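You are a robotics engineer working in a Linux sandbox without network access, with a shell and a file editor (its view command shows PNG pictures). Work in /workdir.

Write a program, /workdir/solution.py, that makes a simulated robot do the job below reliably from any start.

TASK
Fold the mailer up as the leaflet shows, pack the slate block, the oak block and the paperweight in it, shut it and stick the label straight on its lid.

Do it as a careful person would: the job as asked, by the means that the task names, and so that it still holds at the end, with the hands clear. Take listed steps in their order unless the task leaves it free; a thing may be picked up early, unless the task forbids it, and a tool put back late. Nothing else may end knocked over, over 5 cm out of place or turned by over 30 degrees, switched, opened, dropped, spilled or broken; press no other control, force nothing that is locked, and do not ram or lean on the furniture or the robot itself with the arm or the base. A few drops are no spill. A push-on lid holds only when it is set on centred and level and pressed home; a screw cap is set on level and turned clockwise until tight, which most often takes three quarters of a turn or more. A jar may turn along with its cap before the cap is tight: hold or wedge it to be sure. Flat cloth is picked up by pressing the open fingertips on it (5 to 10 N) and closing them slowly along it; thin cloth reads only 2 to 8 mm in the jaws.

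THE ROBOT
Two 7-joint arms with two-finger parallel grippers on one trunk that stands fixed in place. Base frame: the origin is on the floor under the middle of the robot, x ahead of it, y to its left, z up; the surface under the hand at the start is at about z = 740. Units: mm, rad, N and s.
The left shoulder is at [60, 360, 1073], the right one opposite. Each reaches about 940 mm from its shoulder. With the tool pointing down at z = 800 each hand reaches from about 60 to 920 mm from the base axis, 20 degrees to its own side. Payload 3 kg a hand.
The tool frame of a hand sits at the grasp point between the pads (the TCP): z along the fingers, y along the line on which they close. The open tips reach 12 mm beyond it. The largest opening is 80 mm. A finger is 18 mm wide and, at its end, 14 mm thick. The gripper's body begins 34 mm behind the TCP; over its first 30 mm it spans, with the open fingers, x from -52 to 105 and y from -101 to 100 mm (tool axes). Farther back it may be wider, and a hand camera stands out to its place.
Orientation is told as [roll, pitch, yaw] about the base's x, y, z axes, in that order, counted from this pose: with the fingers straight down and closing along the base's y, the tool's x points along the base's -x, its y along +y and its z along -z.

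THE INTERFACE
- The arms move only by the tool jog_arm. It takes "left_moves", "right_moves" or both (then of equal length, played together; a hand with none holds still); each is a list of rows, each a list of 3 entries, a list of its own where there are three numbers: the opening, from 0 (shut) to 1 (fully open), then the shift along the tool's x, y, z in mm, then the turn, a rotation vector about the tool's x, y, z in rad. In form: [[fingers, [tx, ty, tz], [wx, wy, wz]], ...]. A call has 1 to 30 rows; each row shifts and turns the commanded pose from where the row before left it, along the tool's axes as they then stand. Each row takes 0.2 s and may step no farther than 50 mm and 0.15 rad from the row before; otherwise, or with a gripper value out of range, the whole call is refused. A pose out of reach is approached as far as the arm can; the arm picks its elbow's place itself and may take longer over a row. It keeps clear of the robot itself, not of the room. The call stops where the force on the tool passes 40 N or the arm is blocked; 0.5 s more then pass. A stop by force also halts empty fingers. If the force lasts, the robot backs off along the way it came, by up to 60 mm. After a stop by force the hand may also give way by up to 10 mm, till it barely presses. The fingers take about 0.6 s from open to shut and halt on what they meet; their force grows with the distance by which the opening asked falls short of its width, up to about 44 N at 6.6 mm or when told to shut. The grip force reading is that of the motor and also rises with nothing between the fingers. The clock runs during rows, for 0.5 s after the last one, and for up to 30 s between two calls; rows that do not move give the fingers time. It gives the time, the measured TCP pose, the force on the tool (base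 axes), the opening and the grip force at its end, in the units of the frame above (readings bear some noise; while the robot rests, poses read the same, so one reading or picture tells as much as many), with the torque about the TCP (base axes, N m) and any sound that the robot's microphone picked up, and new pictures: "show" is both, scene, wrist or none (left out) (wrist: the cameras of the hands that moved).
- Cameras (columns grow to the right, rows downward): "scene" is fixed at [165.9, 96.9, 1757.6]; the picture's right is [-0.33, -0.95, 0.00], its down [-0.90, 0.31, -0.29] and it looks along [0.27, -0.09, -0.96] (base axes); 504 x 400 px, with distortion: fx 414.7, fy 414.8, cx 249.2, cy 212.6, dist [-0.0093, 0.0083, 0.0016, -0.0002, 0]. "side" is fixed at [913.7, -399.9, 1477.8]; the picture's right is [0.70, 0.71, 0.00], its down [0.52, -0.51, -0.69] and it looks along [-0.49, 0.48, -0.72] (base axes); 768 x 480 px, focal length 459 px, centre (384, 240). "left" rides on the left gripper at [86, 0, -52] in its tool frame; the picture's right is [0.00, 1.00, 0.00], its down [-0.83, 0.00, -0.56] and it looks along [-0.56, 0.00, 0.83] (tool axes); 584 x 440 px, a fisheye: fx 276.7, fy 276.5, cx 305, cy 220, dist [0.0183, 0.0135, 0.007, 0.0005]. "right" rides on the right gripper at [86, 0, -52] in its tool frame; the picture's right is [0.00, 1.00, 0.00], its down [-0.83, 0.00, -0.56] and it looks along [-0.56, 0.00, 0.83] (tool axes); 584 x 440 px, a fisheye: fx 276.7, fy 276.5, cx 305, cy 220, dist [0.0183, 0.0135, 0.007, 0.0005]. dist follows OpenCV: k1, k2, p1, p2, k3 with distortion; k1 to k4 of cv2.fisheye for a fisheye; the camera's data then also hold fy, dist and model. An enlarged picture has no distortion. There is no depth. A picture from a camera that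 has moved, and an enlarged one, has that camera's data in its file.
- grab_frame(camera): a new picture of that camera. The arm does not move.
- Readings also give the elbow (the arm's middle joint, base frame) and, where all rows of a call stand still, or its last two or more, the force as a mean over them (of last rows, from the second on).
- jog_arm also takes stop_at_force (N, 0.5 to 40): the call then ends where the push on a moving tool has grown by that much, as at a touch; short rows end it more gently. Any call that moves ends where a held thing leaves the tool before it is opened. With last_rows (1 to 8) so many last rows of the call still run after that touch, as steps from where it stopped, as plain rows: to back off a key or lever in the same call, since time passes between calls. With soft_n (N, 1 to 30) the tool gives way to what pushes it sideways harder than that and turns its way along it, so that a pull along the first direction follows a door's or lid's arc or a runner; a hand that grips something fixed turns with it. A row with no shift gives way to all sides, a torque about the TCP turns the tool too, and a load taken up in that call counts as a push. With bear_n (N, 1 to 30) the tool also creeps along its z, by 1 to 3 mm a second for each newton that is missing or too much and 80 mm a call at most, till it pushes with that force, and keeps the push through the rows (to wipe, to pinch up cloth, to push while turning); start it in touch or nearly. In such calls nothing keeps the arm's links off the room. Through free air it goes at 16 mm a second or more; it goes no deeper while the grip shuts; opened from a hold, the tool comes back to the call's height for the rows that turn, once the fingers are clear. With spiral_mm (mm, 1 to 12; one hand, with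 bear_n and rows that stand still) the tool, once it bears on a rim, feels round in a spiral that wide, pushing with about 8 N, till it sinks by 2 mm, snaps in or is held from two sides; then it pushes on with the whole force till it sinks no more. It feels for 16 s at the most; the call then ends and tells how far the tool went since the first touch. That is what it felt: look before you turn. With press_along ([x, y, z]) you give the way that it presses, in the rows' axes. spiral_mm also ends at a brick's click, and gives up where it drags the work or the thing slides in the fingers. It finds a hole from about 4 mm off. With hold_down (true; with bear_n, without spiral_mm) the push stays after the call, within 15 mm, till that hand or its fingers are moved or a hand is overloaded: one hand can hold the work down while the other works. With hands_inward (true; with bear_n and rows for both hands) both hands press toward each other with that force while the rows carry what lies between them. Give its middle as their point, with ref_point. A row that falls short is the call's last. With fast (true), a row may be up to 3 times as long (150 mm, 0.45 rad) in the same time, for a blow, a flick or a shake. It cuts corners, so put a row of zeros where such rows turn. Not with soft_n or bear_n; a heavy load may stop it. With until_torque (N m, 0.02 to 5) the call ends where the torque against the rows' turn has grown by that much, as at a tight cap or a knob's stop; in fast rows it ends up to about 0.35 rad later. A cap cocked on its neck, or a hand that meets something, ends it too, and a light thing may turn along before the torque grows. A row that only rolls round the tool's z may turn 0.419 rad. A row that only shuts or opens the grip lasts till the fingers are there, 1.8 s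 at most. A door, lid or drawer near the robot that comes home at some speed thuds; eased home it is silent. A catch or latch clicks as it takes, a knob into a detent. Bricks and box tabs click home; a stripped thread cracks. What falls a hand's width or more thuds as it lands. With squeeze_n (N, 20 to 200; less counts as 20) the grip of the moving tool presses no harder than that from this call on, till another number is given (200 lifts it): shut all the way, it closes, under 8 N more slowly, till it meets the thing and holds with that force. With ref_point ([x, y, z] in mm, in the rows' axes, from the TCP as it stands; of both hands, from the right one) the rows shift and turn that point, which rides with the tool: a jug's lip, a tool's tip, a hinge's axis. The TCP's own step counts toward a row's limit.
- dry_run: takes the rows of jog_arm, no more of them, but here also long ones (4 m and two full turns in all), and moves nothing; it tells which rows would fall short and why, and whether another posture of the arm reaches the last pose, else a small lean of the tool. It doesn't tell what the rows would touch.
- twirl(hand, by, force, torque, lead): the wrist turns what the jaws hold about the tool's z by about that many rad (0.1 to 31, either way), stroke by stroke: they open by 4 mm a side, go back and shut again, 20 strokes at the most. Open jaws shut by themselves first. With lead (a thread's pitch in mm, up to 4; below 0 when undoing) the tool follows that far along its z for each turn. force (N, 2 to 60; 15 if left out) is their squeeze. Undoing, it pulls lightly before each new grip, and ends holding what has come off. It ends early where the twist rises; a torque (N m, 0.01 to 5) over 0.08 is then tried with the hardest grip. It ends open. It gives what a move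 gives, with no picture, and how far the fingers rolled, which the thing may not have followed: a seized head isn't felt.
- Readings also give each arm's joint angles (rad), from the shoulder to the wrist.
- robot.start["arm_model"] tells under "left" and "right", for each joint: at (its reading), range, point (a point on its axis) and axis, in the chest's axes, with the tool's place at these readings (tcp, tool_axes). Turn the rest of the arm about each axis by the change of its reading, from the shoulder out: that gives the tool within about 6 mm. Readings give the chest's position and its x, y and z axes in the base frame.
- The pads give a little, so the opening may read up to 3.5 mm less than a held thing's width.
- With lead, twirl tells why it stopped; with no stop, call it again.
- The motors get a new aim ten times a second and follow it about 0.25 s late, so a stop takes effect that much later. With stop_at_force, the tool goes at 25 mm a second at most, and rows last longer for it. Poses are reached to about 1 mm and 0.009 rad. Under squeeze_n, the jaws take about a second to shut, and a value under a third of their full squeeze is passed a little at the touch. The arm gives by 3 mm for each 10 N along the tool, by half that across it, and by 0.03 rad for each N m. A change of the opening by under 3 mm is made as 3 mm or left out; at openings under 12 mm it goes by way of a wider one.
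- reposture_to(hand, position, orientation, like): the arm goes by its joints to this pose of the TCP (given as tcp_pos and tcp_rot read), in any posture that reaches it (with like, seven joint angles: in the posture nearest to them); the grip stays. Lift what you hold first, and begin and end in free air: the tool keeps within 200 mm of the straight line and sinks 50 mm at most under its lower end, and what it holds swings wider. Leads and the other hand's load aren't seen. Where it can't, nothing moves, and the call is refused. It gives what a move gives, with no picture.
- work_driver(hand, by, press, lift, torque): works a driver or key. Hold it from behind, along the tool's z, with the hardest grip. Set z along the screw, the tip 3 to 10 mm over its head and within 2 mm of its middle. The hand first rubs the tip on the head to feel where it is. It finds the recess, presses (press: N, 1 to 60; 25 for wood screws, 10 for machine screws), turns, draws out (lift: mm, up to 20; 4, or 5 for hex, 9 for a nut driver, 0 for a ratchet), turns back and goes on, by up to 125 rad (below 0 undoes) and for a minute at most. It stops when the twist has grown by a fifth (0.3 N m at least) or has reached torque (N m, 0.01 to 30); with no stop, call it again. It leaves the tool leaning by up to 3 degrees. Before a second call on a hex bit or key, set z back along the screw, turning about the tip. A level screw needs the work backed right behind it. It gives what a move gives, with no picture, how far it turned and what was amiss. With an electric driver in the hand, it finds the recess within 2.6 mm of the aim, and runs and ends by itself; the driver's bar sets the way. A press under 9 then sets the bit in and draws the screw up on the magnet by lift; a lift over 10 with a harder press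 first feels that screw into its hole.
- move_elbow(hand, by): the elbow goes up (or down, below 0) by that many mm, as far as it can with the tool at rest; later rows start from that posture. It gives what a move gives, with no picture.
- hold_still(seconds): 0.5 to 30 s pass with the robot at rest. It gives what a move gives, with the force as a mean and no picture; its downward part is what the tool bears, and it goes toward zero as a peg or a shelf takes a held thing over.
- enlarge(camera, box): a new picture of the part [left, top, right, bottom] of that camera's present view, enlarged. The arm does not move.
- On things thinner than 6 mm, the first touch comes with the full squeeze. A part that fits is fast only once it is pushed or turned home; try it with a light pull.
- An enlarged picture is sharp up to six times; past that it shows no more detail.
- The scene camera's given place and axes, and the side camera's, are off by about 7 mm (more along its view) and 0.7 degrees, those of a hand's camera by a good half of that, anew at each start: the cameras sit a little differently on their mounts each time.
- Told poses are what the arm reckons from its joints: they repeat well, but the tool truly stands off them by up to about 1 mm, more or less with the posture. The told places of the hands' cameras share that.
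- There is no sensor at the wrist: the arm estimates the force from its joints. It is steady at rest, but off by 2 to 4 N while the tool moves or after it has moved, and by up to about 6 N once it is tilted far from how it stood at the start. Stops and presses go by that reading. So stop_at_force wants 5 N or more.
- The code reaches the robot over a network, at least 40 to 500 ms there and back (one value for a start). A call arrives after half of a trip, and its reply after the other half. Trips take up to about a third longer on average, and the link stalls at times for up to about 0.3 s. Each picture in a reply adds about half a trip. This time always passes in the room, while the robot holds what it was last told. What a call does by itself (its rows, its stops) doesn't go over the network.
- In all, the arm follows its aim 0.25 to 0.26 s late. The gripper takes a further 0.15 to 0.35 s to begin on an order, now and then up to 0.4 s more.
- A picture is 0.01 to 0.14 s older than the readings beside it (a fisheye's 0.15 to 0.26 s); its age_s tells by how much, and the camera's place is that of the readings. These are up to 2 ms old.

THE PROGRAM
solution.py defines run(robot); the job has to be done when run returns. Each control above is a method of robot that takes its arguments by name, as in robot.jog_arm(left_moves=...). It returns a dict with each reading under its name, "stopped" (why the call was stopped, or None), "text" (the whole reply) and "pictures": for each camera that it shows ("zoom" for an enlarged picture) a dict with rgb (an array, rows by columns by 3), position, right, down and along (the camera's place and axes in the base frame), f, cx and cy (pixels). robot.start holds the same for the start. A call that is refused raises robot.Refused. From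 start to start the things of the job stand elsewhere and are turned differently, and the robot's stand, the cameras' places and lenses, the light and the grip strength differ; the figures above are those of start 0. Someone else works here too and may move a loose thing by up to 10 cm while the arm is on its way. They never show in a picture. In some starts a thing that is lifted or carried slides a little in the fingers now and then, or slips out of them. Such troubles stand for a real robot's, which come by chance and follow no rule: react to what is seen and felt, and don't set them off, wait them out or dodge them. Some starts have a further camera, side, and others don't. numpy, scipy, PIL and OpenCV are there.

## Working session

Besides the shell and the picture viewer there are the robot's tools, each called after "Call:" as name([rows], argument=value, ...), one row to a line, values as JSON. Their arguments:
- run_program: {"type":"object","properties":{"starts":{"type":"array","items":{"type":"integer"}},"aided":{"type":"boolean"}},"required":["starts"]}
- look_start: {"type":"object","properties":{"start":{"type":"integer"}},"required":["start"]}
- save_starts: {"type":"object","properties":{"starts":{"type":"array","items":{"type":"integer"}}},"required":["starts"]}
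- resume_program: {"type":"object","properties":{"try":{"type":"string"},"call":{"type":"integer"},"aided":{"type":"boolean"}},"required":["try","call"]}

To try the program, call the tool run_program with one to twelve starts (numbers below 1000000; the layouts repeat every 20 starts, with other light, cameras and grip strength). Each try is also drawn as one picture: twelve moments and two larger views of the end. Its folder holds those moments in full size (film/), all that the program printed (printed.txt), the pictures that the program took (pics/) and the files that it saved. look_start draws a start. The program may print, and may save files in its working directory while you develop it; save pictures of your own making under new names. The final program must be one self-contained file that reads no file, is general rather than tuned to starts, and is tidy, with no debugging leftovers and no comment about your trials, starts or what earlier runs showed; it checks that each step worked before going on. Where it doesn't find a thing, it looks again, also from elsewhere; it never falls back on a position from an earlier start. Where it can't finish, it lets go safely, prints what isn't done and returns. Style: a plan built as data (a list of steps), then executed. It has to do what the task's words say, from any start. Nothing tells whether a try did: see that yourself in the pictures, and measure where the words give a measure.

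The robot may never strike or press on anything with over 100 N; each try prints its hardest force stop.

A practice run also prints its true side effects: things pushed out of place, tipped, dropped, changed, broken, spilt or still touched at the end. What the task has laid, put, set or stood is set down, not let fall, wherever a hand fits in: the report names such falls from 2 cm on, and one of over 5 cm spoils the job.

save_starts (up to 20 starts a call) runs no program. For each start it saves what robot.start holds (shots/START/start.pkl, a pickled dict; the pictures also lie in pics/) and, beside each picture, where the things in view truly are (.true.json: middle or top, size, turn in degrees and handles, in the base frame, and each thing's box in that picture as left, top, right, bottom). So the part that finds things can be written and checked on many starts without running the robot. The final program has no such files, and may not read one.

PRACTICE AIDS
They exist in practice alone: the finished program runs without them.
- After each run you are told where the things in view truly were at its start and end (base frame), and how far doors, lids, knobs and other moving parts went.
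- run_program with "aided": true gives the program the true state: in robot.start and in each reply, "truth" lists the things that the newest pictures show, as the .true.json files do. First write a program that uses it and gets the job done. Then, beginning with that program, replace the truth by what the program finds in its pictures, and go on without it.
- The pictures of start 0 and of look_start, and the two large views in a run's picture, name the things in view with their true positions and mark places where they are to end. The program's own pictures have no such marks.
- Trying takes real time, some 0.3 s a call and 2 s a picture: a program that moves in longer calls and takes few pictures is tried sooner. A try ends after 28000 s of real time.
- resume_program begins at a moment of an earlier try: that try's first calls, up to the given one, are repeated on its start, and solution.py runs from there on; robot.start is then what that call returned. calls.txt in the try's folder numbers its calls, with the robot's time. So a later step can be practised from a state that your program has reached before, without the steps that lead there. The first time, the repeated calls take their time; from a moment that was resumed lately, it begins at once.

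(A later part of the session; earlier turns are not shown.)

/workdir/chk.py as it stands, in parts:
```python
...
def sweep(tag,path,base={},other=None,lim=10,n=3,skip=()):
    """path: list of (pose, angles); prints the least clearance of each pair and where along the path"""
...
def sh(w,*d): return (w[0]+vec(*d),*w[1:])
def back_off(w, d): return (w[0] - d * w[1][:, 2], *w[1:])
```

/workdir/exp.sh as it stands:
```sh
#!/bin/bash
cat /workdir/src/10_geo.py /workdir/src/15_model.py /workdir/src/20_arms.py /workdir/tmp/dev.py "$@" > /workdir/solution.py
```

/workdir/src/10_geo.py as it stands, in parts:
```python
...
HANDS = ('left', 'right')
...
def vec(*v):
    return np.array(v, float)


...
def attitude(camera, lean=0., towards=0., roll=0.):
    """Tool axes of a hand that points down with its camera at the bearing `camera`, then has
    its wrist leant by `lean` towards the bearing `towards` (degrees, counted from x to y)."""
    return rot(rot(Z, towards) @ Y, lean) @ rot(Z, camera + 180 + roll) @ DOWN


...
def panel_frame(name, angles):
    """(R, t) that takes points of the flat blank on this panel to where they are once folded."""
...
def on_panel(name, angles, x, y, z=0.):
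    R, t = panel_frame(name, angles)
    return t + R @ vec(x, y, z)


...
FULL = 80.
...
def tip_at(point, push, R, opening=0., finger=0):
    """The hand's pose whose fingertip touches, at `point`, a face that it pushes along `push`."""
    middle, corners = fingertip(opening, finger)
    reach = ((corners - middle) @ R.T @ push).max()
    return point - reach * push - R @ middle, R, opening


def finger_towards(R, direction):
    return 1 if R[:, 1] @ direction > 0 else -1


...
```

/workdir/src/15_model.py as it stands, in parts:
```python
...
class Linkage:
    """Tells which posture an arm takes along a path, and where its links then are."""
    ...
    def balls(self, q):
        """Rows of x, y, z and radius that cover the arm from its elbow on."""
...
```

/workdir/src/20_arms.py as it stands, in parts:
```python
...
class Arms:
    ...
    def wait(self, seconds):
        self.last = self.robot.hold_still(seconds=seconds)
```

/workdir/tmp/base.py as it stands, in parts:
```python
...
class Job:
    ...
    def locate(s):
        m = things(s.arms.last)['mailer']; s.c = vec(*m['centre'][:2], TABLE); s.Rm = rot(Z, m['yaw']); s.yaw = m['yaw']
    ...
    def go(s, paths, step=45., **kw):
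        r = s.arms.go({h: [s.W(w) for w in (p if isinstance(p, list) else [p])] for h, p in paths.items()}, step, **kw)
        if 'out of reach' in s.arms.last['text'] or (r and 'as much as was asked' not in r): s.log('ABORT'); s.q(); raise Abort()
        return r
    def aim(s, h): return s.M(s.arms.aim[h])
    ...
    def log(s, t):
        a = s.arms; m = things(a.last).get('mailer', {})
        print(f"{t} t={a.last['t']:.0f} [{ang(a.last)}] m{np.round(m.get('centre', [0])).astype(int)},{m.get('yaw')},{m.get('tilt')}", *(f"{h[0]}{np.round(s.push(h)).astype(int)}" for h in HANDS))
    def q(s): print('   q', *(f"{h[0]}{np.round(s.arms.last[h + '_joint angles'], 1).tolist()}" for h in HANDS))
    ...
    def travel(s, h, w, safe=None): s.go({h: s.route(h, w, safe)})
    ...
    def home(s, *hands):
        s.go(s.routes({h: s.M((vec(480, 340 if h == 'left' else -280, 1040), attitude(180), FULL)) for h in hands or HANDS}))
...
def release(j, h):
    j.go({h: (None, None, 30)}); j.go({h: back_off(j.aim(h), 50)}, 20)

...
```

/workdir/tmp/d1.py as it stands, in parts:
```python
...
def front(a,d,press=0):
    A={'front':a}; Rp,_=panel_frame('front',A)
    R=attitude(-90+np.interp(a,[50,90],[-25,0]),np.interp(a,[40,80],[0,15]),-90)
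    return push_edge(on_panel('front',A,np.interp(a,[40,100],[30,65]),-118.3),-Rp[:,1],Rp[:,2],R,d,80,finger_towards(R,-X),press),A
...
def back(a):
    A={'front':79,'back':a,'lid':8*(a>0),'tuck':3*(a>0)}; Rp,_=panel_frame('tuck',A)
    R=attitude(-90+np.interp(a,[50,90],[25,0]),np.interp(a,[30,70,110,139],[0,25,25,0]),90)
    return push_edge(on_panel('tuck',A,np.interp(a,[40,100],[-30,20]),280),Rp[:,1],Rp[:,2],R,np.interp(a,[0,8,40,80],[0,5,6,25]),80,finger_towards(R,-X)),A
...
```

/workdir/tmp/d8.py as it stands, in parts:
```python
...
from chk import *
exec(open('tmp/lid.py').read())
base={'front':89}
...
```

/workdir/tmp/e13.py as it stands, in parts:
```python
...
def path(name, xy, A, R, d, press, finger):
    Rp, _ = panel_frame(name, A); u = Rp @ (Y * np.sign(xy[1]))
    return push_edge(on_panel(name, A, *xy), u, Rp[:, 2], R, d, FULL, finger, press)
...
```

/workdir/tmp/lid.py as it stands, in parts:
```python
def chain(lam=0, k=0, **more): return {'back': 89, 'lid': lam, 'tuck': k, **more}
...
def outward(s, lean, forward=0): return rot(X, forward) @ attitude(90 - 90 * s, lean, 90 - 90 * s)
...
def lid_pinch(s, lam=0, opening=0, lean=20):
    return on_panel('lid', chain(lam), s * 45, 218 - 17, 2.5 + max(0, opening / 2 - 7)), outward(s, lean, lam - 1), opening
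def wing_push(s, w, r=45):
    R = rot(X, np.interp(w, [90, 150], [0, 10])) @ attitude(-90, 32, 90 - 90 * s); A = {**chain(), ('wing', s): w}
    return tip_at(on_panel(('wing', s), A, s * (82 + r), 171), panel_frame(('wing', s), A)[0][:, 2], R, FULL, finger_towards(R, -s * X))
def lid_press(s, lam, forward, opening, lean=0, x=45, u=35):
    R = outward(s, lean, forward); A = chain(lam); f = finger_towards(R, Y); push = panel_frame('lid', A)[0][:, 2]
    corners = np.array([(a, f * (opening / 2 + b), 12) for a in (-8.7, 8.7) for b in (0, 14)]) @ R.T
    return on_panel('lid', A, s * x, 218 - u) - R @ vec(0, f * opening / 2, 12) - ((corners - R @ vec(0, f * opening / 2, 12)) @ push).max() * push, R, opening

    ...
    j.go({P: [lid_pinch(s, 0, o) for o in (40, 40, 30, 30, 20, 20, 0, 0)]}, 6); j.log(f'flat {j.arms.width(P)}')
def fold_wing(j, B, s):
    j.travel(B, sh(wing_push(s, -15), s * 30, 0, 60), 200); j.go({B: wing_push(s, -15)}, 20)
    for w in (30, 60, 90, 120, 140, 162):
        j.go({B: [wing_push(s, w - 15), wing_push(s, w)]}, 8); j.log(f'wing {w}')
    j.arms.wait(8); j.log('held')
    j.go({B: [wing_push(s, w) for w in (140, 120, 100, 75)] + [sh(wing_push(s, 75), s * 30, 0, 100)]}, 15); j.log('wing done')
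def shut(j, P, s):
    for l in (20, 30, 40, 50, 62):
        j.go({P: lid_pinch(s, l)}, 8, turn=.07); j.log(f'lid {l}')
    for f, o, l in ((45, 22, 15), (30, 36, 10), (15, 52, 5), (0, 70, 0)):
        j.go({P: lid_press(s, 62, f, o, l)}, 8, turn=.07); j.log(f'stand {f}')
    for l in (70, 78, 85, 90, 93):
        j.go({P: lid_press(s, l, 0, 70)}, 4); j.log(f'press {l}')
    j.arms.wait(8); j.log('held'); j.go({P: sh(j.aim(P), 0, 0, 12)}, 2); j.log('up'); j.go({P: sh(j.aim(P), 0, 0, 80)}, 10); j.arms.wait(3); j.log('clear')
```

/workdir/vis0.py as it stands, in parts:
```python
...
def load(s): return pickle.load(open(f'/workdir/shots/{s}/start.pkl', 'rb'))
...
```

Call:
resume_program(try="050_start8", call=171, aided=true)

```text
start 8: the program ran to its end; ended at 439 s after 38 calls; force stops 1, the hardest at 41 N; side effects: gift mailer lid is still touched; gift mailer flap is still touched; gift mailer right dust is still touched; picture: runs/051_start8/film.png
truly, at the start (base frame, mm): mailer middle [555.0, 78.0, 741.0], turned -90.0 degrees; slate block middle [777.0, -94.0, 748.0], turned -9.0 degrees; mailer inside top [559.0, 78.0, 743.0], turned -90.0 degrees; oak block middle [777.0, -162.0, 748.0], turned 4.0 degrees; paperweight middle [607.0, -241.0, 749.0], turned -11.0 degrees; label middle [692.0, 383.0, 815.0], turned -107.0 degrees; mailer left front ear middle [473.0, 191.0, 741.0], turned to -0.0 degrees (shut 90.0, open 0.0); mailer left outer wall middle [556.0, 205.0, 741.0], turned to -0.0 degrees (shut 90.0, open 0.0); mailer left wall top middle [556.0, 242.0, 741.0], turned to -0.0 degrees (shut 90.0, open 0.0); mailer left inner wall middle [557.0, 278.0, 741.0], turned to -0.0 degrees (shut 90.0, open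 0.0); mailer front wall middle [471.0, 78.0, 741.0], turned to 0.0 degrees (shut 90.0, open 0.0); mailer left back ear middle [640.0, 190.0, 741.0], turned to 0.0 degrees (shut 90.0, open 0.0); mailer back wall middle [640.0, 77.0, 741.0], turned to -0.0 degrees (shut 90.0, open 0.0); mailer right inner wall middle [554.0, -122.0, 741.0], turned to -0.0 degrees (shut 90.0, open 0.0); mailer right wall top middle [554.0, -86.0, 741.0], turned to -0.0 degrees (shut 90.0, open 0.0); mailer right outer wall middle [554.0, -49.0, 741.0], turned to -0.0 degrees (shut 90.0, open 0.0)
truly, at the end (base frame, mm): mailer middle [499.0, 27.0, 743.0], turned -88.0 degrees; slate block middle [777.0, -94.0, 748.0], turned -9.0 degrees; mailer inside top [503.0, 27.0, 745.0], turned -88.0 degrees; oak block middle [777.0, -162.0, 748.0], turned 4.0 degrees; paperweight middle [607.0, -241.0, 749.0], turned -11.0 degrees; label middle [692.0, 383.0, 815.0], turned -107.0 degrees; mailer right wall top middle [501.0, -64.0, 809.0], turned to 84.6 degrees (shut 90.0, open 0.0); mailer right lid wing middle [526.0, -46.0, 857.0], turned to 114.5 degrees (shut 90.0, open 0.0); mailer left lid wing middle [521.0, 117.0, 860.0], turned to 67.7 degrees (shut 90.0, open 0.0); mailer tuck flap middle [541.0, 26.0, 880.0], turned to 172.0 degrees (shut 90.0, open 0.0); mailer lid middle [546.0, 26.0, 860.0], turned to 3.2 degrees (shut 90.0, open 0.0); mailer right outer wall middle [501.0, -67.0, 775.0], turned to 89.6 degrees (shut 90.0, open 0.0); mailer right inner wall middle [501.0, -60.0, 777.0], turned to 94.7 degrees (shut 90.0, open 0.0); mailer right front ear middle [472.0, -64.0, 774.0], turned to 89.5 degrees (shut 90.0, open 0.0); mailer left wall top middle [496.0, 116.0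, 812.0], turned to 91.0 degrees (shut 90.0, open 0.0); mailer left back ear middle [525.0, 117.0, 777.0], turned to 89.5 degrees (shut 90.0, open 0.0)
truly, parts that move: mailer left front ear turns from 90 (shut) to 0 (open) degrees: -0 at the start, -0.9 to 161.6 on the way, 89.4 at the end; mailer left outer wall turns from 90 (shut) to 0 (open) degrees: -0 at the start, -0.8 to 90.5 on the way, 89.6 at the end; mailer left wall top turns from 90 (shut) to 0 (open) degrees: -0 at the start, -0.1 to 98.8 on the way, 91 at the end; mailer left inner wall turns from 90 (shut) to 0 (open) degrees: -0 at the start, -0.1 to 108.7 on the way, 88.4 at the end; mailer front wall turns from 90 (shut) to 0 (open) degrees: 0 at the start, 0 to 89.5 on the way, 89.4 at the end; mailer left back ear turns from 90 (shut) to 0 (open) degrees: 0 at the start, -1.1 to 160.6 on the way, 89.5 at the end; mailer back wall turns from 90 (shut) to 0 (open) degrees: -0 at the start, -0 to 91 on the way, 90.2 at the end; mailer right inner wall turns from 90 (shut) to 0 (open) degrees: -0 at the start, -0 to 94.7 on the way, 94.7 at the end
74  18 742],-93.0,0 l[3 7 3] r[ -1 -10  -9]
tuck 110 t=383 [F=89 K=111 lBe=89 lFe=89 lI=88 lO=90 lT=92] m[479  18 742],-91.0,1 l[0 2 1] r[ 0 -2 -1]
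tuck 130 t=384 [F=89 K=126 lBe=89 lFe=89 lI=88 lO=90 lT=92 rT=85] m[479  19 742],-90.0,1 l[0 1 1] r[-1 -1 -1]
flat 6.4 t=387 [F=89 K=172 lBe=89 lFe=89 lI=88 lO=90 lT=92] m[481  19 742],-90.0,0 l[-1  0  1] r[1 0 0]
wing 30 t=395 [B=90 K=172 lBe=90 lI=88 lLw=15 lO=90 lT=91 rT=85] m[481  15 742],-85.0,0 l[ 0 -1  1] r[1 0 1]
wing 60 t=396 [K=172 lBe=90 lFe=89 lI=88 lLw=47 lO=90 lT=91 rT=85] m[481  14 742],-84.0,0 l[0 1 3] r[ 0 -1  1]
wing 90 t=398 [K=172 lBe=90 lFe=89 lI=88 lLw=85 lO=90 lT=91 rT=85] m[481  14 742],-85.0,0 l[ 4 -1  3] r[-2 -1  1]
wing 120 t=400 [K=172 lBe=90 lFe=89 lI=88 lLw=114 lO=90 lT=91 rT=85] m[483  14 742],-86.0,0 l[4 2 1] r[-6 -2  0]
wing 140 t=401 [K=172 L=2 lBe=90 lFe=89 lI=88 lLw=115 lO=90 lT=91 rT=85] m[488   8 742],-87.0,0 l[19  4  1] r[-17  -5   0]
wing 162 t=402 [K=172 L=4 lBe=90 lFe=89 lI=88 lLw=115 lO=90 lT=91 rT=85] m[495  -2 743],-92.0,1 l[19  8  3] r[-19  -8  -1]
held t=411 [K=172 L=4 lBe=90 lFe=89 lI=88 lLw=115 lO=90 lT=91 rT=85] m[496  -3 743],-93.0,1 l[18  8  3] r[-17  -8  -1]
wing done t=414 [B=90 K=172 L=2 lLw=68 lT=91 rFe=90 rI=95 rO=90 rT=85] m[486   4 742],-89.0,0 l[1 1 3] r[-1 -2  0]
both t=423 [B=90 K=172 L=2 lBe=90 lI=88 lLw=68 lO=90 lT=91 rT=85] m[487   4 742],-89.0,0 l[3 0 0] r[-1 -2  0]
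handed t=426 [B=90 K=172 L=2 lBe=90 lFe=89 lI=88 lLw=68 lO=90 lT=91] m[487   4 742],-90.0,0 l[3 2 1] r[ 0 -3  1]
wing 30 t=432 [K=172 lBe=90 lI=88 lLw=68 lT=91 rI=95 rLw=15 rO=90 rT=85] m[479   6 742],-94.0,0 l[2 6 1] r[-1 -8  2]
wing 60 t=434 [K=172 lBe=90 lLw=68 lT=91 rFe=90 rI=95 rLw=64 rO=90 rT=85] m[479   7 742],-94.0,0 l[2 5 1] r[-3 -7  1]
wing 90 t=435 [K=172 lBe=90 lLw=68 lT=91 rFe=90 rI=95 rLw=110 rO=90 rT=85] m[482   7 742],-92.0,0 l[5 3 2] r[-4 -3  1]
wing 120 t=437 [K=172 L=2 lBe=90 lLw=68 lT=91 rFe=90 rI=95 rLw=115 rO=90 rT=85] m[484  14 742],-93.0,0 l[18  2  0] r[-19  -2   2]
wing 140 t=438 [K=172 L=2 lBe=90 lLw=68 lT=91 rFe=90 rI=95 rLw=115 rO=90 rT=85] m[489  20 742],-92.0,1 l[31 -2  2] r[-31   3   0]
STOP 439.4 stopped in row 3 (right hand): the force on the tool passed its limit at 41 N (the readings are from after the stop); the commanded pose is now the measured one
ABORT t=439 [K=172 L=2 lBe=90 lLw=68 lT=91 rFe=90 rI=95 rLw=114 rO=90 rT=85] m[499  27 743],-89.0,1 l[9 1 1] r[-9  0  1]
   q l[0.0, 0.3, 0.4, 2.3, 0.4, 0.5, -1.4] r[0.2, 0.3, 0.3, 2.4, 1.5, 0.3, -0.9]
```

```bash
cd /workdir
head -12 runs/051_start8/printed.txt; sed -n '172,190p' runs/051_start8/calls.txt
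python3 - <<'EOF'
t=open('tmp/lid.py').read()
a=t.index('def wing_push'); b=t.index('def lid_press')
t=t[:a]+'''def wing_push(s, w, lam=0, r=45):
    R = attitude(-90, 32, 90 - 90 * s); A = {**chain(lam), ('wing', s): w}
    return tip_at(on_panel(('wing', s), A, s * (82 + r), 177), panel_frame(('wing', s), A)[0][:, 2], R, FULL, finger_towards(R, -s * X))
'''+t[b:]
open('tmp/lid.py','w').write(t)
EOF
cat > tmp/d9.py <<'EOF'
import sys; sys.path.insert(0,'/workdir')
from chk import *
exec(open('tmp/lid.py').read())
base={'front':89}
for s in (1,-1): base.update({('front ear',s):90,('back ear',s):90,('outer',s):90,('rim',s):90,('inner',s):90})
for lam in (10,29):
    sweep(f'wing {lam}',[(sh(wing_push(-1,-15,lam),-30,0,100),chain(lam,175))]+[(wing_push(-1,w,lam),{**chain(lam,175),('wing',-1):max(w,0)}) for w in (-15,0,30,60,80,100)],base,lid_pinch(1,lam,5),lim=15)
sweep('36',[(wing_push(-1,100,36),{**chain(36,175),('wing',-1):100})],base,lid_pinch(1,36,5),lim=15)
sweep('hand',[(back_off(lid_pinch(-1,36,14),60),chain(36,175)),(lid_pinch(-1,36,14),chain(36,175))],{**base,('wing',-1):88},lid_pinch(1,36,5),lim=15)
EOF
python3 tmp/d9.py
```

```text
tuck pinched t=368 [F=89 lBe=90 lFe=90 lI=89 lO=90 lT=92] m[480  19 742],-90.0,0 l[0 1 2] r[-1 -3  0]
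creased t=371 [F=89 K=76 L=-9 lBe=89 lFe=89 lI=89 lO=90 lT=92] m[481  19 742],-89.0,0 l[-1 -2  2] r[-2  2 -9]
   q l[1.0, 0.4, -0.4, 2.5, 0.4, 0.3, 0.2] r[-0.0, 0.2, 0.7, 2.4, -2.4, 0.7, 1.2]
let go t=375 [B=89 F=89 K=37 lBe=89 lFe=90 lI=89 lO=90 lT=92] m[480  19 742],-90.0,0 l[3 2 2] r[-1  0 -2]
over t=378 [B=89 F=89 K=51 L=-4 lBe=90 lFe=90 lI=89 lO=90 lT=92] m[480  19 742],-90.0,0 l[3 3 1] r[ 1 -2 -3]
tuck 60 t=380 [F=89 K=66 L=-4 lBe=89 lFe=89 lI=89 lO=90 lT=92] m[477  18 742],-91.0,0 l[1 7 2] r[-1 -9 -8]
tuck 90 t=382 [F=89 K=95 L=-6 lBe=89 lFe=89 lI=89 lO=90 lT=92] m[474  18 742],-93.0,0 l[3 7 3] r[ -1 -10  -9]
tuck 110 t=383 [F=89 K=111 lBe=89 lFe=89 lI=88 lO=90 lT=92] m[479  18 742],-91.0,1 l[0 2 1] r[ 0 -2 -1]
tuck 130 t=384 [F=89 K=126 lBe=89 lFe=89 lI=88 lO=90 lT=92 rT=85] m[479  19 742],-90.0,1 l[0 1 1] r[-1 -1 -1]
flat 6.4 t=387 [F=89 K=172 lBe=89 lFe=89 lI=88 lO=90 lT=92] m[481  19 742],-90.0,0 l[-1  0  1] r[1 0 0]
wing 30 t=395 [B=90 K=172 lBe=90 lI=88 lLw=15 lO=90 lT=91 rT=85] m[481  15 742],-85.0,0 l[ 0 -1  1] r[1 0 1]
wing 60 t=396 [K=172 lBe=90 lFe=89 lI=88 lLw=47 lO=90 lT=91 rT=85] m[481  14 742],-84.0,0 l[0 1 3] r[ 0 -1  1]
172 365.3 s jog_arm
173 366.6 s jog_arm
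174 367.9 s jog_arm
175 371.4 s jog_arm
176 372.5 s jog_arm
177 373.8 s jog_arm
178 375.1 s jog_arm
179 378.3 s jog_arm
180 379.8 s jog_arm
181 381.5 s jog_arm
182 382.8 s jog_arm
183 384.1 s jog_arm
184 386.9 s jog_arm
185 388.2 s jog_arm
186 389.5 s jog_arm
187 391.8 s jog_arm
188 393.3 s jog_arm
189 395.0 s jog_arm
190 396.5 s jog_arm
wing 10 : f-1/wing-:0@2.7 body/wing-:15@6.0
wing 29 : f-1/wing-:0@6.0 body/lid:1@6.0 body/tuck:1@6.0 body/wing-:3@6.0 f-1/lid:11@6.0 f-1/tuck:13@6.0
36 : body/lid:-5@0.0 body/tuck:-3@0.0 body/wing-:-1@0.0 f-1/wing-:0@0.0 f-1/lid:9@0.0 f-1/tuck:12@0.0 f-1/rim-:12@0.0 f-1/outer-:14@0.0
hand : f-1/tuck:4@1.0 f+1/lid:4@1.0 f+1/tuck:5@1.0 f-1/lid:6@0.7 body/tuck:7@1.0 body/lid:7@1.0 body/wing-:12@1.0 bb/H.bb:21@1.0 bb/H.body:40@1.0
```

```bash
cd /workdir && cat tmp/k1.py | head -30; cat > tmp/g.py <<'EOF'
import sys,pickle; sys.path.insert(0,'/workdir')
exec(open('src/10_geo.py').read()); exec(open('src/15_model.py').read())
np.set_printoptions(precision=1, suppress=True, linewidth=200)
run=sys.argv[1]; st=pickle.load(open(f"shots/{int(run.split('start')[1])%20}/start.pkl",'rb'))
K={h:Linkage(st,h) for h in HANDS}
for t,d in pickle.load(open(f'runs/{run}/qlog.pkl','rb')):
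    if float(sys.argv[2])<=t<=float(sys.argv[3]):
        b={h:K[h].balls(np.array(d[h][1])) for h in HANDS}
        D=np.linalg.norm(b['left'][:,None,:3]-b['right'][None,:,:3],axis=2)-b['left'][:,None,3]-b['right'][None,:,3]
        i,k=np.unravel_index(D.argmin(),D.shape)
        print(t,f'gap {D.min():.0f}',i,k,'low',*(f"{(b[h][:22,2]-b[h][:22,3]).min():.0f}" for h in HANDS),*(np.array(d[h][1]) for h in HANDS),d['right'][0][0])
EOF
python3 tmp/g.py 051_start8 368 388; ls runs/051_start8/film
```

```text
import sys; sys.path.insert(0,'/workdir')
from kin import *
np.set_printoptions(precision=2,suppress=True,linewidth=200)
L=pickle.load(open('runs/028_start3/qlog.pkl','rb'))
for h in ('left','right'):
    a=Arm(h)
    for (t0,d0),(t1,d1) in zip(L,L[1:]):
        q0=np.array(d0[h][1]); q1=np.array(d1[h][1])
        if abs(q0-q1).max()<.02: continue
        a.q=q0.copy(); x,Q,_,_=a.fk(q0); p,R,_=d1[h][0]; w=Rotation.from_matrix(Q.T@R).as_rotvec()
        for k in range(1,21): a.ik(x+(p-x)*k/20,Q@Rotation.from_rotvec(w*k/20).as_matrix(),it=3,pull=0)
        print(h,t1,q1,a.q-q1, np.round(a.fk(q1)[0]-p,1))
371.4 gap 37 22 28 low 883 939 [ 1.   0.4 -0.4  2.5  0.4  0.3  0.2] [-0.   0.2  0.7  2.4 -2.4  0.7  1.2] [522.4 -37.  922.5]
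372.5 gap 54 22 28 low 883 976 [ 1.   0.4 -0.4  2.5  0.4  0.3  0.2] [-0.1  0.2  0.7  2.4 -2.2  0.4  1. ] [515.6 -37.  933.2]
373.8 gap 55 22 28 low 883 974 [ 1.   0.4 -0.4  2.5  0.4  0.3  0.2] [-0.1  0.2  0.7  2.4 -2.2  0.4  1. ] [515.6 -37.  933.2]
375.1 gap 73 17 33 low 883 1005 [ 1.   0.4 -0.4  2.5  0.4  0.3  0.2] [-0.1 -0.   0.7  2.5 -2.2  0.3  1. ] [477.6 -47.4 964. ]
378.3 gap 80 17 28 low 883 1050 [ 1.   0.4 -0.4  2.5  0.4  0.3  0.2] [ 0.3  0.2  0.3  2.2  0.4  0.6 -1.3] [544.3 -23.1 962.5]
379.8 gap 78 17 33 low 883 1037 [ 1.   0.4 -0.4  2.5  0.5  0.3  0.2] [ 0.3  0.2  0.3  2.2  0.4  0.6 -1.3] [524.4 -23.1 945.2]
381.5 gap 75 17 33 low 883 1011 [ 1.   0.4 -0.3  2.5  0.5  0.3  0.2] [ 0.3  0.2  0.3  2.3  0.5  0.5 -1.4] [516.7 -23.1 919.8]
382.8 gap 68 17 33 low 885 991 [ 1.   0.4 -0.4  2.5  0.4  0.3  0.2] [ 0.3  0.3  0.3  2.3  0.5  0.5 -1.4] [514.4 -23.1 905.5]
384.1 gap 69 18 14 low 884 979 [ 1.   0.4 -0.4  2.5  0.4  0.3  0.2] [ 0.3  0.3  0.3  2.3  0.5  0.5 -1.4] [516.7 -23.1 891.7]
386.9 gap 67 18 14 low 883 978 [ 1.   0.4 -0.4  2.5  0.4  0.3  0.2] [ 0.3  0.3  0.3  2.2  0.5  0.5 -1.4] [533.1 -26.  891. ]
00_263s.png
01_277s.png
02_293s.png
03_308s.png
04_325s.png
05_343s.png
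06_343s.png
07_363s.png
08_383s.png
09_411s.png
10_434s.png
11_439s.png
```

```bash
cd /workdir && sed -i 's/    R = attitude(-90, 32, 90 - 90 \* s); A = {\*\*chain(lam)/    R = rot(X, .7 * lam) @ attitude(-90, 32, 90 - 90 * s); A = {**chain(lam)/' tmp/lid.py && python3 tmp/d9.py && cat > tmp/e34.py <<'EOF'
def main(j):
    for h in HANDS: j.arms.aim[h] = (*j.arms.aim[h][:2], 0)
    j.safe = 300
    release(j, 'left'); P, B, s = 'right', 'left', -1
    j.travel(B, sh(wing_push(s, -15, 10), s * 30, 0, 60), 200); j.go({B: wing_push(s, -15, 10), P: lid_pinch(-s, 10)}, 20, turn=.07); j.log('10')
    j.go({B: [wing_push(s, w, 10) for w in (0, 20, 40, 60, 80, 100)]}, 8); j.log('wing in')
    for l in (20, 26, 31, 36):
        j.go({B: wing_push(s, 100, l), P: lid_pinch(-s, l)}, 5, turn=.05); j.log(f'lid {l}')
    j.go({B: [wing_push(s, 70, 36), sh(wing_push(s, 70, 36), s * 30, 0, 80)]}, 10); j.log('wing free')
    w = lid_pinch(s, 36, 14); j.travel(B, back_off(w, 60), 220); j.go({B: w}, 12); j.go({B: [lid_pinch(s, 36)] * 4}, squeeze_n=200); j.log('both')
    j.go({P: lid_pinch(-s, 36, 14)}); j.go({P: back_off(j.aim(P), 60)}, 15); j.log('handed')
    P, B, s = B, P, -s
    j.travel(B, sh(wing_push(s, -15, 31), s * 30, 0, 60), 220); j.go({B: wing_push(s, -15, 31), P: lid_pinch(-s, 31)}, 20, turn=.07); j.log('31')
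    for w in (20, 40, 60, 75, 90, 100):
        j.go({B: [wing_push(s, w - 10, 31), wing_push(s, w, 31)]}, 6); j.log(f'wing {w}')
    j.go({B: wing_push(s, 100, 38), P: lid_pinch(-s, 38)}, 5, turn=.05); j.log('38')
    j.go({B: [wing_push(s, 70, 38), sh(wing_push(s, 70, 38), s * 30, 0, 80)]}, 10); j.log('wing free')
    shut(j, P, -s)
EOF
sed -i 's/for l in (20, 30, 40, 50, 62):/for l in (50, 62):/' tmp/lid.py
./exp.sh tmp/base.py tmp/ears.py tmp/flap.py tmp/lid.py tmp/e34.py
```

```text
wing 10 : f-1/wing-:-0@2.7
wing 29 : f-1/wing-:0@2.7 f-1/rim-:14@6.0
36 : f-1/wing-:1@0.0 f-1/rim-:9@0.0 f-1/outer-:9@0.0 f-1/inner-:10@0.0 f-1/front ear-:12@0.0 body/wing-:14@0.0
hand : f-1/tuck:4@1.0 f+1/lid:4@1.0 f+1/tuck:5@1.0 f-1/lid:6@0.7 body/tuck:7@1.0 body/lid:7@1.0 body/wing-:12@1.0 bb/H.bb:21@1.0 bb/H.body:40@1.0
```

Call:
resume_program(try="051_start8", call=184, aided=true)

```text
start 8: the program ran to its end; ended at 431 s after 22 calls; force stops 1, the hardest at 43 N; side effects: gift mailer lid is still touched; gift mailer flap is still touched; gift mailer right dust is still touched; picture: runs/052_start8/film.png
truly, at the start (base frame, mm): mailer middle [555.0, 78.0, 741.0], turned -90.0 degrees; slate block middle [777.0, -94.0, 748.0], turned -9.0 degrees; mailer inside top [559.0, 78.0, 743.0], turned -90.0 degrees; oak block middle [777.0, -162.0, 748.0], turned 4.0 degrees; paperweight middle [607.0, -241.0, 749.0], turned -11.0 degrees; label middle [692.0, 383.0, 815.0], turned -107.0 degrees; mailer left front ear middle [473.0, 191.0, 741.0], turned to -0.0 degrees (shut 90.0, open 0.0); mailer left outer wall middle [556.0, 205.0, 741.0], turned to -0.0 degrees (shut 90.0, open 0.0); mailer left wall top middle [556.0, 242.0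, 741.0], turned to -0.0 degrees (shut 90.0, open 0.0); mailer left inner wall middle [557.0, 278.0, 741.0], turned to -0.0 degrees (shut 90.0, open 0.0); mailer front wall middle [471.0, 78.0, 741.0], turned to 0.0 degrees (shut 90.0, open 0.0); mailer left back ear middle [640.0, 190.0, 741.0], turned to 0.0 degrees (shut 90.0, open 0.0); mailer back wall middle [640.0, 77.0, 741.0], turned to -0.0 degrees (shut 90.0, open 0.0); mailer right inner wall middle [554.0, -122.0, 741.0], turned to -0.0 degrees (shut 90.0, open 0.0); mailer right wall top middle [554.0, -86.0, 741.0], turned to -0.0 degrees (shut 90.0, open 0.0); mailer right outer wall middle [554.0, -49.0, 741.0], turned to -0.0 degrees (shut 90.0, open 0.0)
truly, at the end (base frame, mm): mailer middle [479.0, 31.0, 741.0], turned -97.0 degrees; slate block middle [777.0, -94.0, 748.0], turned -9.0 degrees; oak block middle [777.0, -162.0, 748.0], turned 4.0 degrees; paperweight middle [607.0, -241.0, 749.0], turned -11.0 degrees; label middle [692.0, 383.0, 815.0], turned -107.0 degrees; mailer tuck flap middle [490.0, 29.0, 866.0], turned to 172.0 degrees (shut 90.0, open 0.0); mailer left lid wing middle [494.0, 113.0, 838.0], turned to 86.6 degrees (shut 90.0, open 0.0); mailer lid middle [504.0, 28.0, 851.0], turned to 30.6 degrees (shut 90.0, open 0.0); mailer right lid wing middle [483.0, -75.0, 846.0], turned to 23.5 degrees (shut 90.0, open 0.0); mailer left wall top middle [490.0, 120.0, 808.0], turned to 90.8 degrees (shut 90.0, open 0.0); mailer right wall top middle [467.0, -59.0, 808.0], turned to 95.4 degrees (shut 90.0, open 0.0); mailer right outer wall middle [467.0, -62.0, 775.0], turned to 89.6 degrees (shut 90.0, open 0.0); mailer right inner wall middle [468.0, -55.0, 775.0], turned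 to 84.0 degrees (shut 90.0, open 0.0); mailer left inner wall middle [489.0, 117.0, 776.0], turned to 88.6 degrees (shut 90.0, open 0.0); mailer left outer wall middle [490.0, 124.0, 775.0], turned to 89.6 degrees (shut 90.0, open 0.0); mailer left back ear middle [518.0, 117.0, 773.0], turned to 89.5 degrees (shut 90.0, open 0.0)
truly, parts that move: mailer left front ear turns from 90 (shut) to 0 (open) degrees: -0 at the start, -0 to 89.5 on the way, 89.4 at the end; mailer left outer wall turns from 90 (shut) to 0 (open) degrees: -0 at the start, -0 to 89.6 on the way, 89.6 at the end; mailer left wall top turns from 90 (shut) to 0 (open) degrees: -0 at the start, -0 to 92 on the way, 90.8 at the end; mailer left inner wall turns from 90 (shut) to 0 (open) degrees: -0 at the start, -0 to 88.8 on the way, 88.6 at the end; mailer front wall turns from 90 (shut) to 0 (open) degrees: 0 at the start, 0 to 89.5 on the way, 89.5 at the end; mailer left back ear turns from 90 (shut) to 0 (open) degrees: 0 at the start, 0 to 89.5 on the way, 89.5 at the end; mailer back wall turns from 90 (shut) to 0 (open) degrees: -0 at the start, -0 to 91.1 on the way, 91.1 at the end; mailer right inner wall turns from 90 (shut) to 0 (open) degrees: -0 at the start, -0 to 94.9 on the way, 84 at the end
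10 t=394 [B=91 K=172 L=10 lBe=90 lO=90 lT=91 rI=95 rT=84] m[488  17 742],-90.0,0 l[2 3 2] r[-1 -3  0]
wing in t=397 [K=172 L=9 lBe=90 lFe=90 lI=89 lLw=94 lO=90 lT=91 rT=84] m[484  15 742],-86.0,0 l[4 1 1] r[-2 -1  0]
lid 20 t=398 [K=172 L=18 lBe=90 lFe=90 lI=89 lLw=96 lO=90 lT=91 rT=84] m[486  16 742],-88.0,1 l[2 0 2] r[-2 -1 -4]
lid 26 t=400 [K=172 L=25 lBe=90 lFe=90 lI=89 lLw=96 lO=90 lT=91 rT=84] m[487  17 742],-88.0,1 l[0 1 2] r[-3 -2 -4]
lid 31 t=401 [K=172 L=30 lBe=90 lFe=90 lI=89 lLw=96 lO=90 lT=91 rT=84] m[488  17 742],-89.0,1 l[ 3 -1  2] r[-3  0 -2]
lid 36 t=402 [K=172 L=34 lBe=90 lFe=90 lI=89 lLw=96 lO=90 lT=91 rT=84] m[488  17 742],-89.0,1 l[3 2 2] r[-3 -1 -2]
wing free t=405 [B=91 F=90 K=172 L=35 lLw=88 rFe=90 rI=95 rO=90 rT=84] m[489  17 742],-90.0,1 l[0 1 2] r[-1 -2 -2]
both t=415 [K=172 L=36 lI=89 lLw=88 lO=90 lT=91 rI=95 rO=90 rT=84] m[488  17 742],-89.0,1 l[ 1 -1 -2] r[-2  1 -1]
handed t=418 [K=172 L=36 lBe=90 lFe=89 lI=89 lLw=88 lO=90 lT=91 rT=84] m[488  17 742],-89.0,0 l[2 1 1] r[-2 -2  0]
31 t=423 [K=172 L=31 lBe=90 lI=89 lLw=87 lO=90 lT=91 rO=90 rT=84] m[489  16 742],-90.0,1 l[2 2 1] r[-2 -2  0]
wing 20 t=425 [K=172 L=32 lI=89 lLw=87 lO=90 lT=91 rI=92 rLw=12 rO=90 rT=88] m[487  16 742],-92.0,1 l[0 3 2] r[ 0 -4 -2]
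wing 40 t=427 [K=172 L=33 lI=89 lLw=87 lO=90 lT=91 rI=84 rLw=19 rO=90 rT=95] m[484  18 742],-93.0,1 l[2 6 2] r[ -4 -10 -10]
wing 60 t=428 [K=172 L=33 lI=89 lLw=87 lT=91 rFe=90 rI=83 rLw=21 rO=90 rT=96] m[482  23 743],-96.0,1 l[ 8  5 -1] r[-14 -13 -20]
wing 75 t=430 [K=172 L=32 lI=89 lLw=87 lT=91 rFe=90 rI=83 rLw=24 rO=90 rT=96] m[480  28 742],-98.0,0 l[16  3 -1] r[-26 -12 -27]
STOP 430.9 stopped in row 2 (right hand): the force on the tool passed its limit at 43 N (the readings are from after the stop); the commanded pose is now the measured one
ABORT t=431 [K=172 L=31 lI=89 lLw=87 lT=91 rFe=89 rI=84 rLw=24 rO=90 rT=95] m[479  31 742],-97.0,0 l[6 4 2] r[-8 -4 -4]
   q l[-1.4, -0.4, 2.2, 2.4, 2.1, 0.2, -2.8] r[-0.1, 0.5, 0.3, 2.6, -0.9, -0.6, 0.9]
```

```bash
cd /workdir
python3 - <<'EOF'
t=open('tmp/lid.py').read()
a=t.index('def fold_wing')
t=t[:a]+'''def crease_wing(j, B, s, lam=10):
    j.travel(B, sh(wing_push(s, -15, lam), s * 30, 0, 60), 200); j.go({B: wing_push(s, -15, lam)}, 20)
    j.go({B: [wing_push(s, w, lam) for w in (0, 20, 40, 60, 80, 100, 116)]}, 8); j.arms.wait(6); j.log('wing held')
def corner(s, lam, k, x=0):
    """Upright jaws astride the lid's front corner."""
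    A = chain(lam, k); back = on_panel('lid', A, x, 218 - np.interp(lam, [36, 50], [48, 55])); top = on_panel('tuck', A, x, 218)
    d = panel_frame('tuck', A)[0][:, 1]; front = top + d * (back[2] - top[2]) / d[2]
    return vec(x, (back[1] + front[1]) / 2, back[2] + 12), outward(s, 0), back[1] - front[1]
def shut(j, P, s):
    w = corner(s, 30, 95); j.travel(P, (w[0] + 50 * Z, w[1], FULL), 220); j.go({P: (corner(s, 36, 100)[0], None, FULL)}, 10); j.log('astride')
    for l, k in ((38, 105), (44, 115), (50, 120), (56, 120), (62, 114)):
        j.go({P: [corner(s, l, k)] * 2}, 4); j.log(f'corner {l} {k} {corner(s, l, k)[2]:.0f}')
    for l in (66, 74, 82, 90, 94):
        j.go({P: lid_press(s, l, 0, 78, x=0, u=50)}, 4); j.log(f'press {l}')
    j.arms.wait(8); j.log('held'); j.go({P: sh(j.aim(P), 0, 0, 12)}, 2); j.log('up'); j.go({P: sh(j.aim(P), 0, 0, 80)}, 10); j.arms.wait(3); j.log('clear')
'''
open('tmp/lid.py','w').write(t)
EOF
cat > tmp/e34.py <<'EOF'
def main(j):
    for h in HANDS: j.arms.aim[h] = (*j.arms.aim[h][:2], 0)
    j.safe = 300
    release(j, 'left'); P, B, s = 'right', 'left', -1
    j.go({B: sh(j.aim(B), -100, 0, 60)})
    j.go({P: [lid_pinch(-s, l) for l in (10, 20, 30, 40, 50, 60, 66)]}, 10, turn=.08); j.arms.wait(8); j.log('lid creased'); j.q()
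    j.go({P: [lid_pinch(-s, l) for l in (50, 40, 30, 20, 12)]}, 10, turn=.08); j.log('back')
    crease_wing(j, B, s, 12)
    j.go({B: [wing_push(s, 90, 12), wing_push(s, 55, 12), sh(wing_push(s, 55, 12), s * 30, 0, 80)]}, 12); j.log('wing free')
    w = lid_pinch(s, 12, 14); j.travel(B, back_off(w, 60), 220); j.go({B: w}, 12); j.go({B: [lid_pinch(s, 12)] * 4}, squeeze_n=200); j.log('both'); j.q()
    j.go({P: lid_pinch(-s, 12, 14)}); j.go({P: back_off(j.aim(P), 60)}, 15); j.log('handed')
    P, B, s = B, P, -s
    crease_wing(j, B, s, 12)
    j.go({B: [wing_push(s, 90, 12), wing_push(s, 55, 14)]}, 12)
    j.go({P: [lid_pinch(-s, 14, 30)] * 2}); j.go({P: back_off(j.aim(P), 60)}, 12); j.log('let go'); j.q()
    j.travel(P, sh(wing_push(-s, 50, 19), -s * 20, 0, 50), 220); j.locate()
    both = lambda w, l: {'right': wing_push(1, w, l), 'left': wing_push(-1, w, l)}
    for w, l in ((50, 19), (80, 19), (97, 19), (97, 28), (97, 37), (70, 37)):
        j.go(both(w, l), 6, turn=.06); j.log(f'both {w} {l}')
    j.go({h: sh(j.aim(h), 60 * k, 0, 90) for h, k in (('left', -1), ('right', 1))}, 20); j.log('wings in'); j.q(); j.locate()
    shut(j, 'right', 1)
EOF
./exp.sh tmp/base.py tmp/ears.py tmp/flap.py tmp/lid.py tmp/e34.py
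```

```text
(no output)
```

Call:
resume_program(try="051_start8", call=184, aided=true)

```text
start 8: the program ran to its end; ended at 470 s after 29 calls; force stops 0; side effects: gift mailer right dust is still touched; gift mailer left dust is still touched; picture: runs/053_start8/film.png
truly, at the start (base frame, mm): mailer middle [555.0, 78.0, 741.0], turned -90.0 degrees; slate block middle [777.0, -94.0, 748.0], turned -9.0 degrees; mailer inside top [559.0, 78.0, 743.0], turned -90.0 degrees; oak block middle [777.0, -162.0, 748.0], turned 4.0 degrees; paperweight middle [607.0, -241.0, 749.0], turned -11.0 degrees; label middle [692.0, 383.0, 815.0], turned -107.0 degrees; mailer left front ear middle [473.0, 191.0, 741.0], turned to -0.0 degrees (shut 90.0, open 0.0); mailer left outer wall middle [556.0, 205.0, 741.0], turned to -0.0 degrees (shut 90.0, open 0.0); mailer left wall top middle [556.0, 242.0, 741.0], turned to -0.0 degrees (shut 90.0, open 0.0); mailer left inner wall middle [557.0, 278.0, 741.0], turned to -0.0 degrees (shut 90.0, open 0.0); mailer front wall middle [471.0, 78.0, 741.0], turned to 0.0 degrees (shut 90.0, open 0.0); mailer left back ear middle [640.0, 190.0, 741.0], turned to 0.0 degrees (shut 90.0, open 0.0); mailer back wall middle [640.0, 77.0, 741.0], turned to -0.0 degrees (shut 90.0, open 0.0); mailer right inner wall middle [554.0, -122.0, 741.0], turned to -0.0 degrees (shut 90.0, open 0.0); mailer right wall top middle [554.0, -86.0, 741.0], turned to -0.0 degrees (shut 90.0, open 0.0); mailer right outer wall middle [554.0, -49.0, 741.0], turned to -0.0 degrees (shut 90.0, open 0.0)
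truly, at the end (base frame, mm): mailer middle [489.0, 17.0, 743.0], turned -95.0 degrees; slate block middle [777.0, -94.0, 748.0], turned -9.0 degrees; mailer inside top [493.0, 17.0, 744.0], turned -95.0 degrees; oak block middle [777.0, -162.0, 748.0], turned 4.0 degrees; paperweight middle [607.0, -241.0, 749.0], turned -11.0 degrees; label middle [692.0, 383.0, 815.0], turned -107.0 degrees; mailer right wall top middle [482.0, -72.0, 811.0], turned to 94.5 degrees (shut 90.0, open 0.0); mailer left wall top middle [496.0, 108.0, 808.0], turned to 94.5 degrees (shut 90.0, open 0.0); mailer right lid wing middle [486.0, -58.0, 837.0], turned to 101.3 degrees (shut 90.0, open 0.0); mailer left lid wing middle [499.0, 98.0, 834.0], turned to 95.6 degrees (shut 90.0, open 0.0); mailer right outer wall middle [481.0, -75.0, 778.0], turned to 89.6 degrees (shut 90.0, open 0.0); mailer left outer wall middle [497.0, 111.0, 775.0], turned to 89.6 degrees (shut 90.0, open 0.0); mailer right inner wall middle [482.0, -68.0, 778.0], turned to 84.9 degrees (shut 90.0, open 0.0); mailer left inner wall middle [496.0, 104.0, 775.0], turned to 84.9 degrees (shut 90.0, open 0.0); mailer right front ear middle [453.0, -70.0, 777.0], turned to 89.5 degrees (shut 90.0, open 0.0); mailer left front ear middle [467.0, 110.0, 774.0], turned to 89.5 degrees (shut 90.0, open 0.0)
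truly, parts that move: mailer left front ear turns from 90 (shut) to 0 (open) degrees: -0 at the start, -0 to 90 on the way, 89.5 at the end; mailer left outer wall turns from 90 (shut) to 0 (open) degrees: -0 at the start, -0 to 90.1 on the way, 89.6 at the end; mailer left wall top turns from 90 (shut) to 0 (open) degrees: -0 at the start, -0 to 94.9 on the way, 94.5 at the end; mailer left inner wall turns from 90 (shut) to 0 (open) degrees: -0 at the start, -0 to 88.5 on the way, 84.9 at the end; mailer front wall turns from 90 (shut) to 0 (open) degrees: 0 at the start, 0 to 89.5 on the way, 89.5 at the end; mailer left back ear turns from 90 (shut) to 0 (open) degrees: 0 at the start, 0 to 89.7 on the way, 89.5 at the end; mailer back wall turns from 90 (shut) to 0 (open) degrees: -0 at the start, -0 to 91.1 on the way, 89.1 at the end; mailer right inner wall turns from 90 (shut) to 0 (open) degrees: -0 at the start, -0 to 94.7 on the way, 84.9 at the end
lid creased t=406 [B=91 F=90 K=172 L=65 lLw=-9 rBe=90 rI=85 rLw=-10 rO=90 rT=94] m[488  18 742],-90.0,1 l[1 2 0] r[-2  1 -4]
   q l[1.0, -0.1, -0.6, 2.6, -0.1, 0.5, 0.4] r[0.0, 0.4, 0.7, 2.6, -2.7, 1.0, 1.3]
back t=410 [B=91 F=90 K=172 L=29 rBe=90 rI=85 rO=90 rT=94] m[479  19 755],-91.0,13 l[1 1 0] r[-3 -3  0]
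wing held t=424 [K=172 L=26 lBe=90 lFe=90 lI=85 lLw=113 lO=90 lT=94 rT=94] m[476  17 751],-89.0,11 l[1 1 3] r[-2 -1  0]
wing free t=427 [B=89 F=90 K=172 L=26 lLw=84 rBe=89 rI=85 rO=90 rT=94] m[477  18 751],-90.0,10 l[-1  3  1] r[-2 -1 -1]
both t=434 [K=172 L=27 lI=85 lLw=84 lT=94 rBe=89 rI=85 rO=90 rT=94] m[476  18 752],-90.0,11 l[2 1 2] r[-1  0  0]
   q l[1.4, 0.3, -0.7, 2.4, 1.2, 0.4, -2.0] r[-0.4, 0.5, 0.9, 2.4, -0.7, 0.2, -0.6]
handed t=437 [B=89 K=172 L=27 lBe=89 lFe=89 lI=85 lLw=84 lO=90 lT=94] m[476  18 752],-90.0,11 l[2 2 2] r[-1 -1  0]
wing held t=453 [K=172 L=23 lI=85 lLw=64 lT=94 rBe=89 rI=85 rLw=114 rO=90 rT=94] m[476  20 748],-92.0,7 l[3 3 2] r[-6 -3  1]
let go t=458 [K=104 L=23 lI=85 lLw=64 lT=94 rBe=89 rI=85 rLw=70 rO=90 rT=94] m[492  21 741],-96.0,0 l[2 2 2] r[-2 -1  0]
   q l[1.5, 0.0, -0.9, 2.5, 0.7, 0.3, -1.7] r[-0.8, 0.6, 1.1, 2.6, 0.1, -0.0, 0.0]
both 50 19 t=464 [lBe=89 lI=85 lLw=64 lO=90 lT=94 rBe=89 rI=85 rLw=70 rO=90 rT=94] m[492  21 741],-96.0,0 l[1 1 2] r[-2 -3  0]
both 80 19 t=466 [lBe=90 lI=85 lLw=68 lO=90 lT=95 rBe=89 rI=85 rLw=89 rO=90 rT=94] m[486  13 742],-95.0,0 l[3 1 0] r[-2 -3 -1]
both 97 19 t=467 [lFe=90 lI=85 lLw=92 lO=90 lT=94 rBe=89 rI=85 rLw=106 rO=90 rT=94] m[483  16 744],-95.0,2 l[3 1 2] r[-4 -2  0]
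both 97 28 t=468 [lFe=90 lI=85 lLw=95 lO=90 lT=94 rBe=89 rI=85 rLw=104 rO=90 rT=94] m[488  18 742],-96.0,0 l[ 2  2 -1] r[-2 -3  0]
NOTE 469.6 right hand out of reach, approached as far as the arm can: row 2 (row 2: joint 6 at its end (1 is at the shoulder); short by 5.0 mm and 0.052 rad)
ABORT t=470 [lBe=90 lFe=90 lI=85 lLw=96 lO=90 lT=94 rI=85 rLw=101 rO=90 rT=94] m[489  17 743],-95.0,1 l[2 1 2] r[-3 -2  0]
   q l[1.4, 0.5, -1.0, 2.5, 2.1, 0.8, -1.6] r[-0.4, 0.6, 0.8, 2.7, 0.0, -0.6, 0.2]
```

```bash
cd /workdir && tail -2 runs/053_start8/calls.txt; cat > tmp/e35.py <<'EOF'
def main(j):
    j.safe = 300; j.locate()
    j.go({h: sh(j.aim(h), 25 * k, 0, 0) for h, k in (('left', -1), ('right', 1))}, 8); j.log('off')
    j.go({h: (sh(j.aim(h), 60 * k, 0, 130)[0], attitude(90 - 90 * k), FULL) for h, k in (('left', -1), ('right', 1))}, 20); j.log('wings in'); j.q(); j.locate()
    j.go({'left': sh(j.aim('left'), -100, 0, 0)})
    shut(j, 'right', 1); j.q()
    j.home(); j.robot.grab_frame(camera='side')
EOF
./exp.sh tmp/base.py tmp/ears.py tmp/flap.py tmp/lid.py tmp/e35.py
```

```text
212 468.5 s jog_arm
213 469.6 s jog_arm
```

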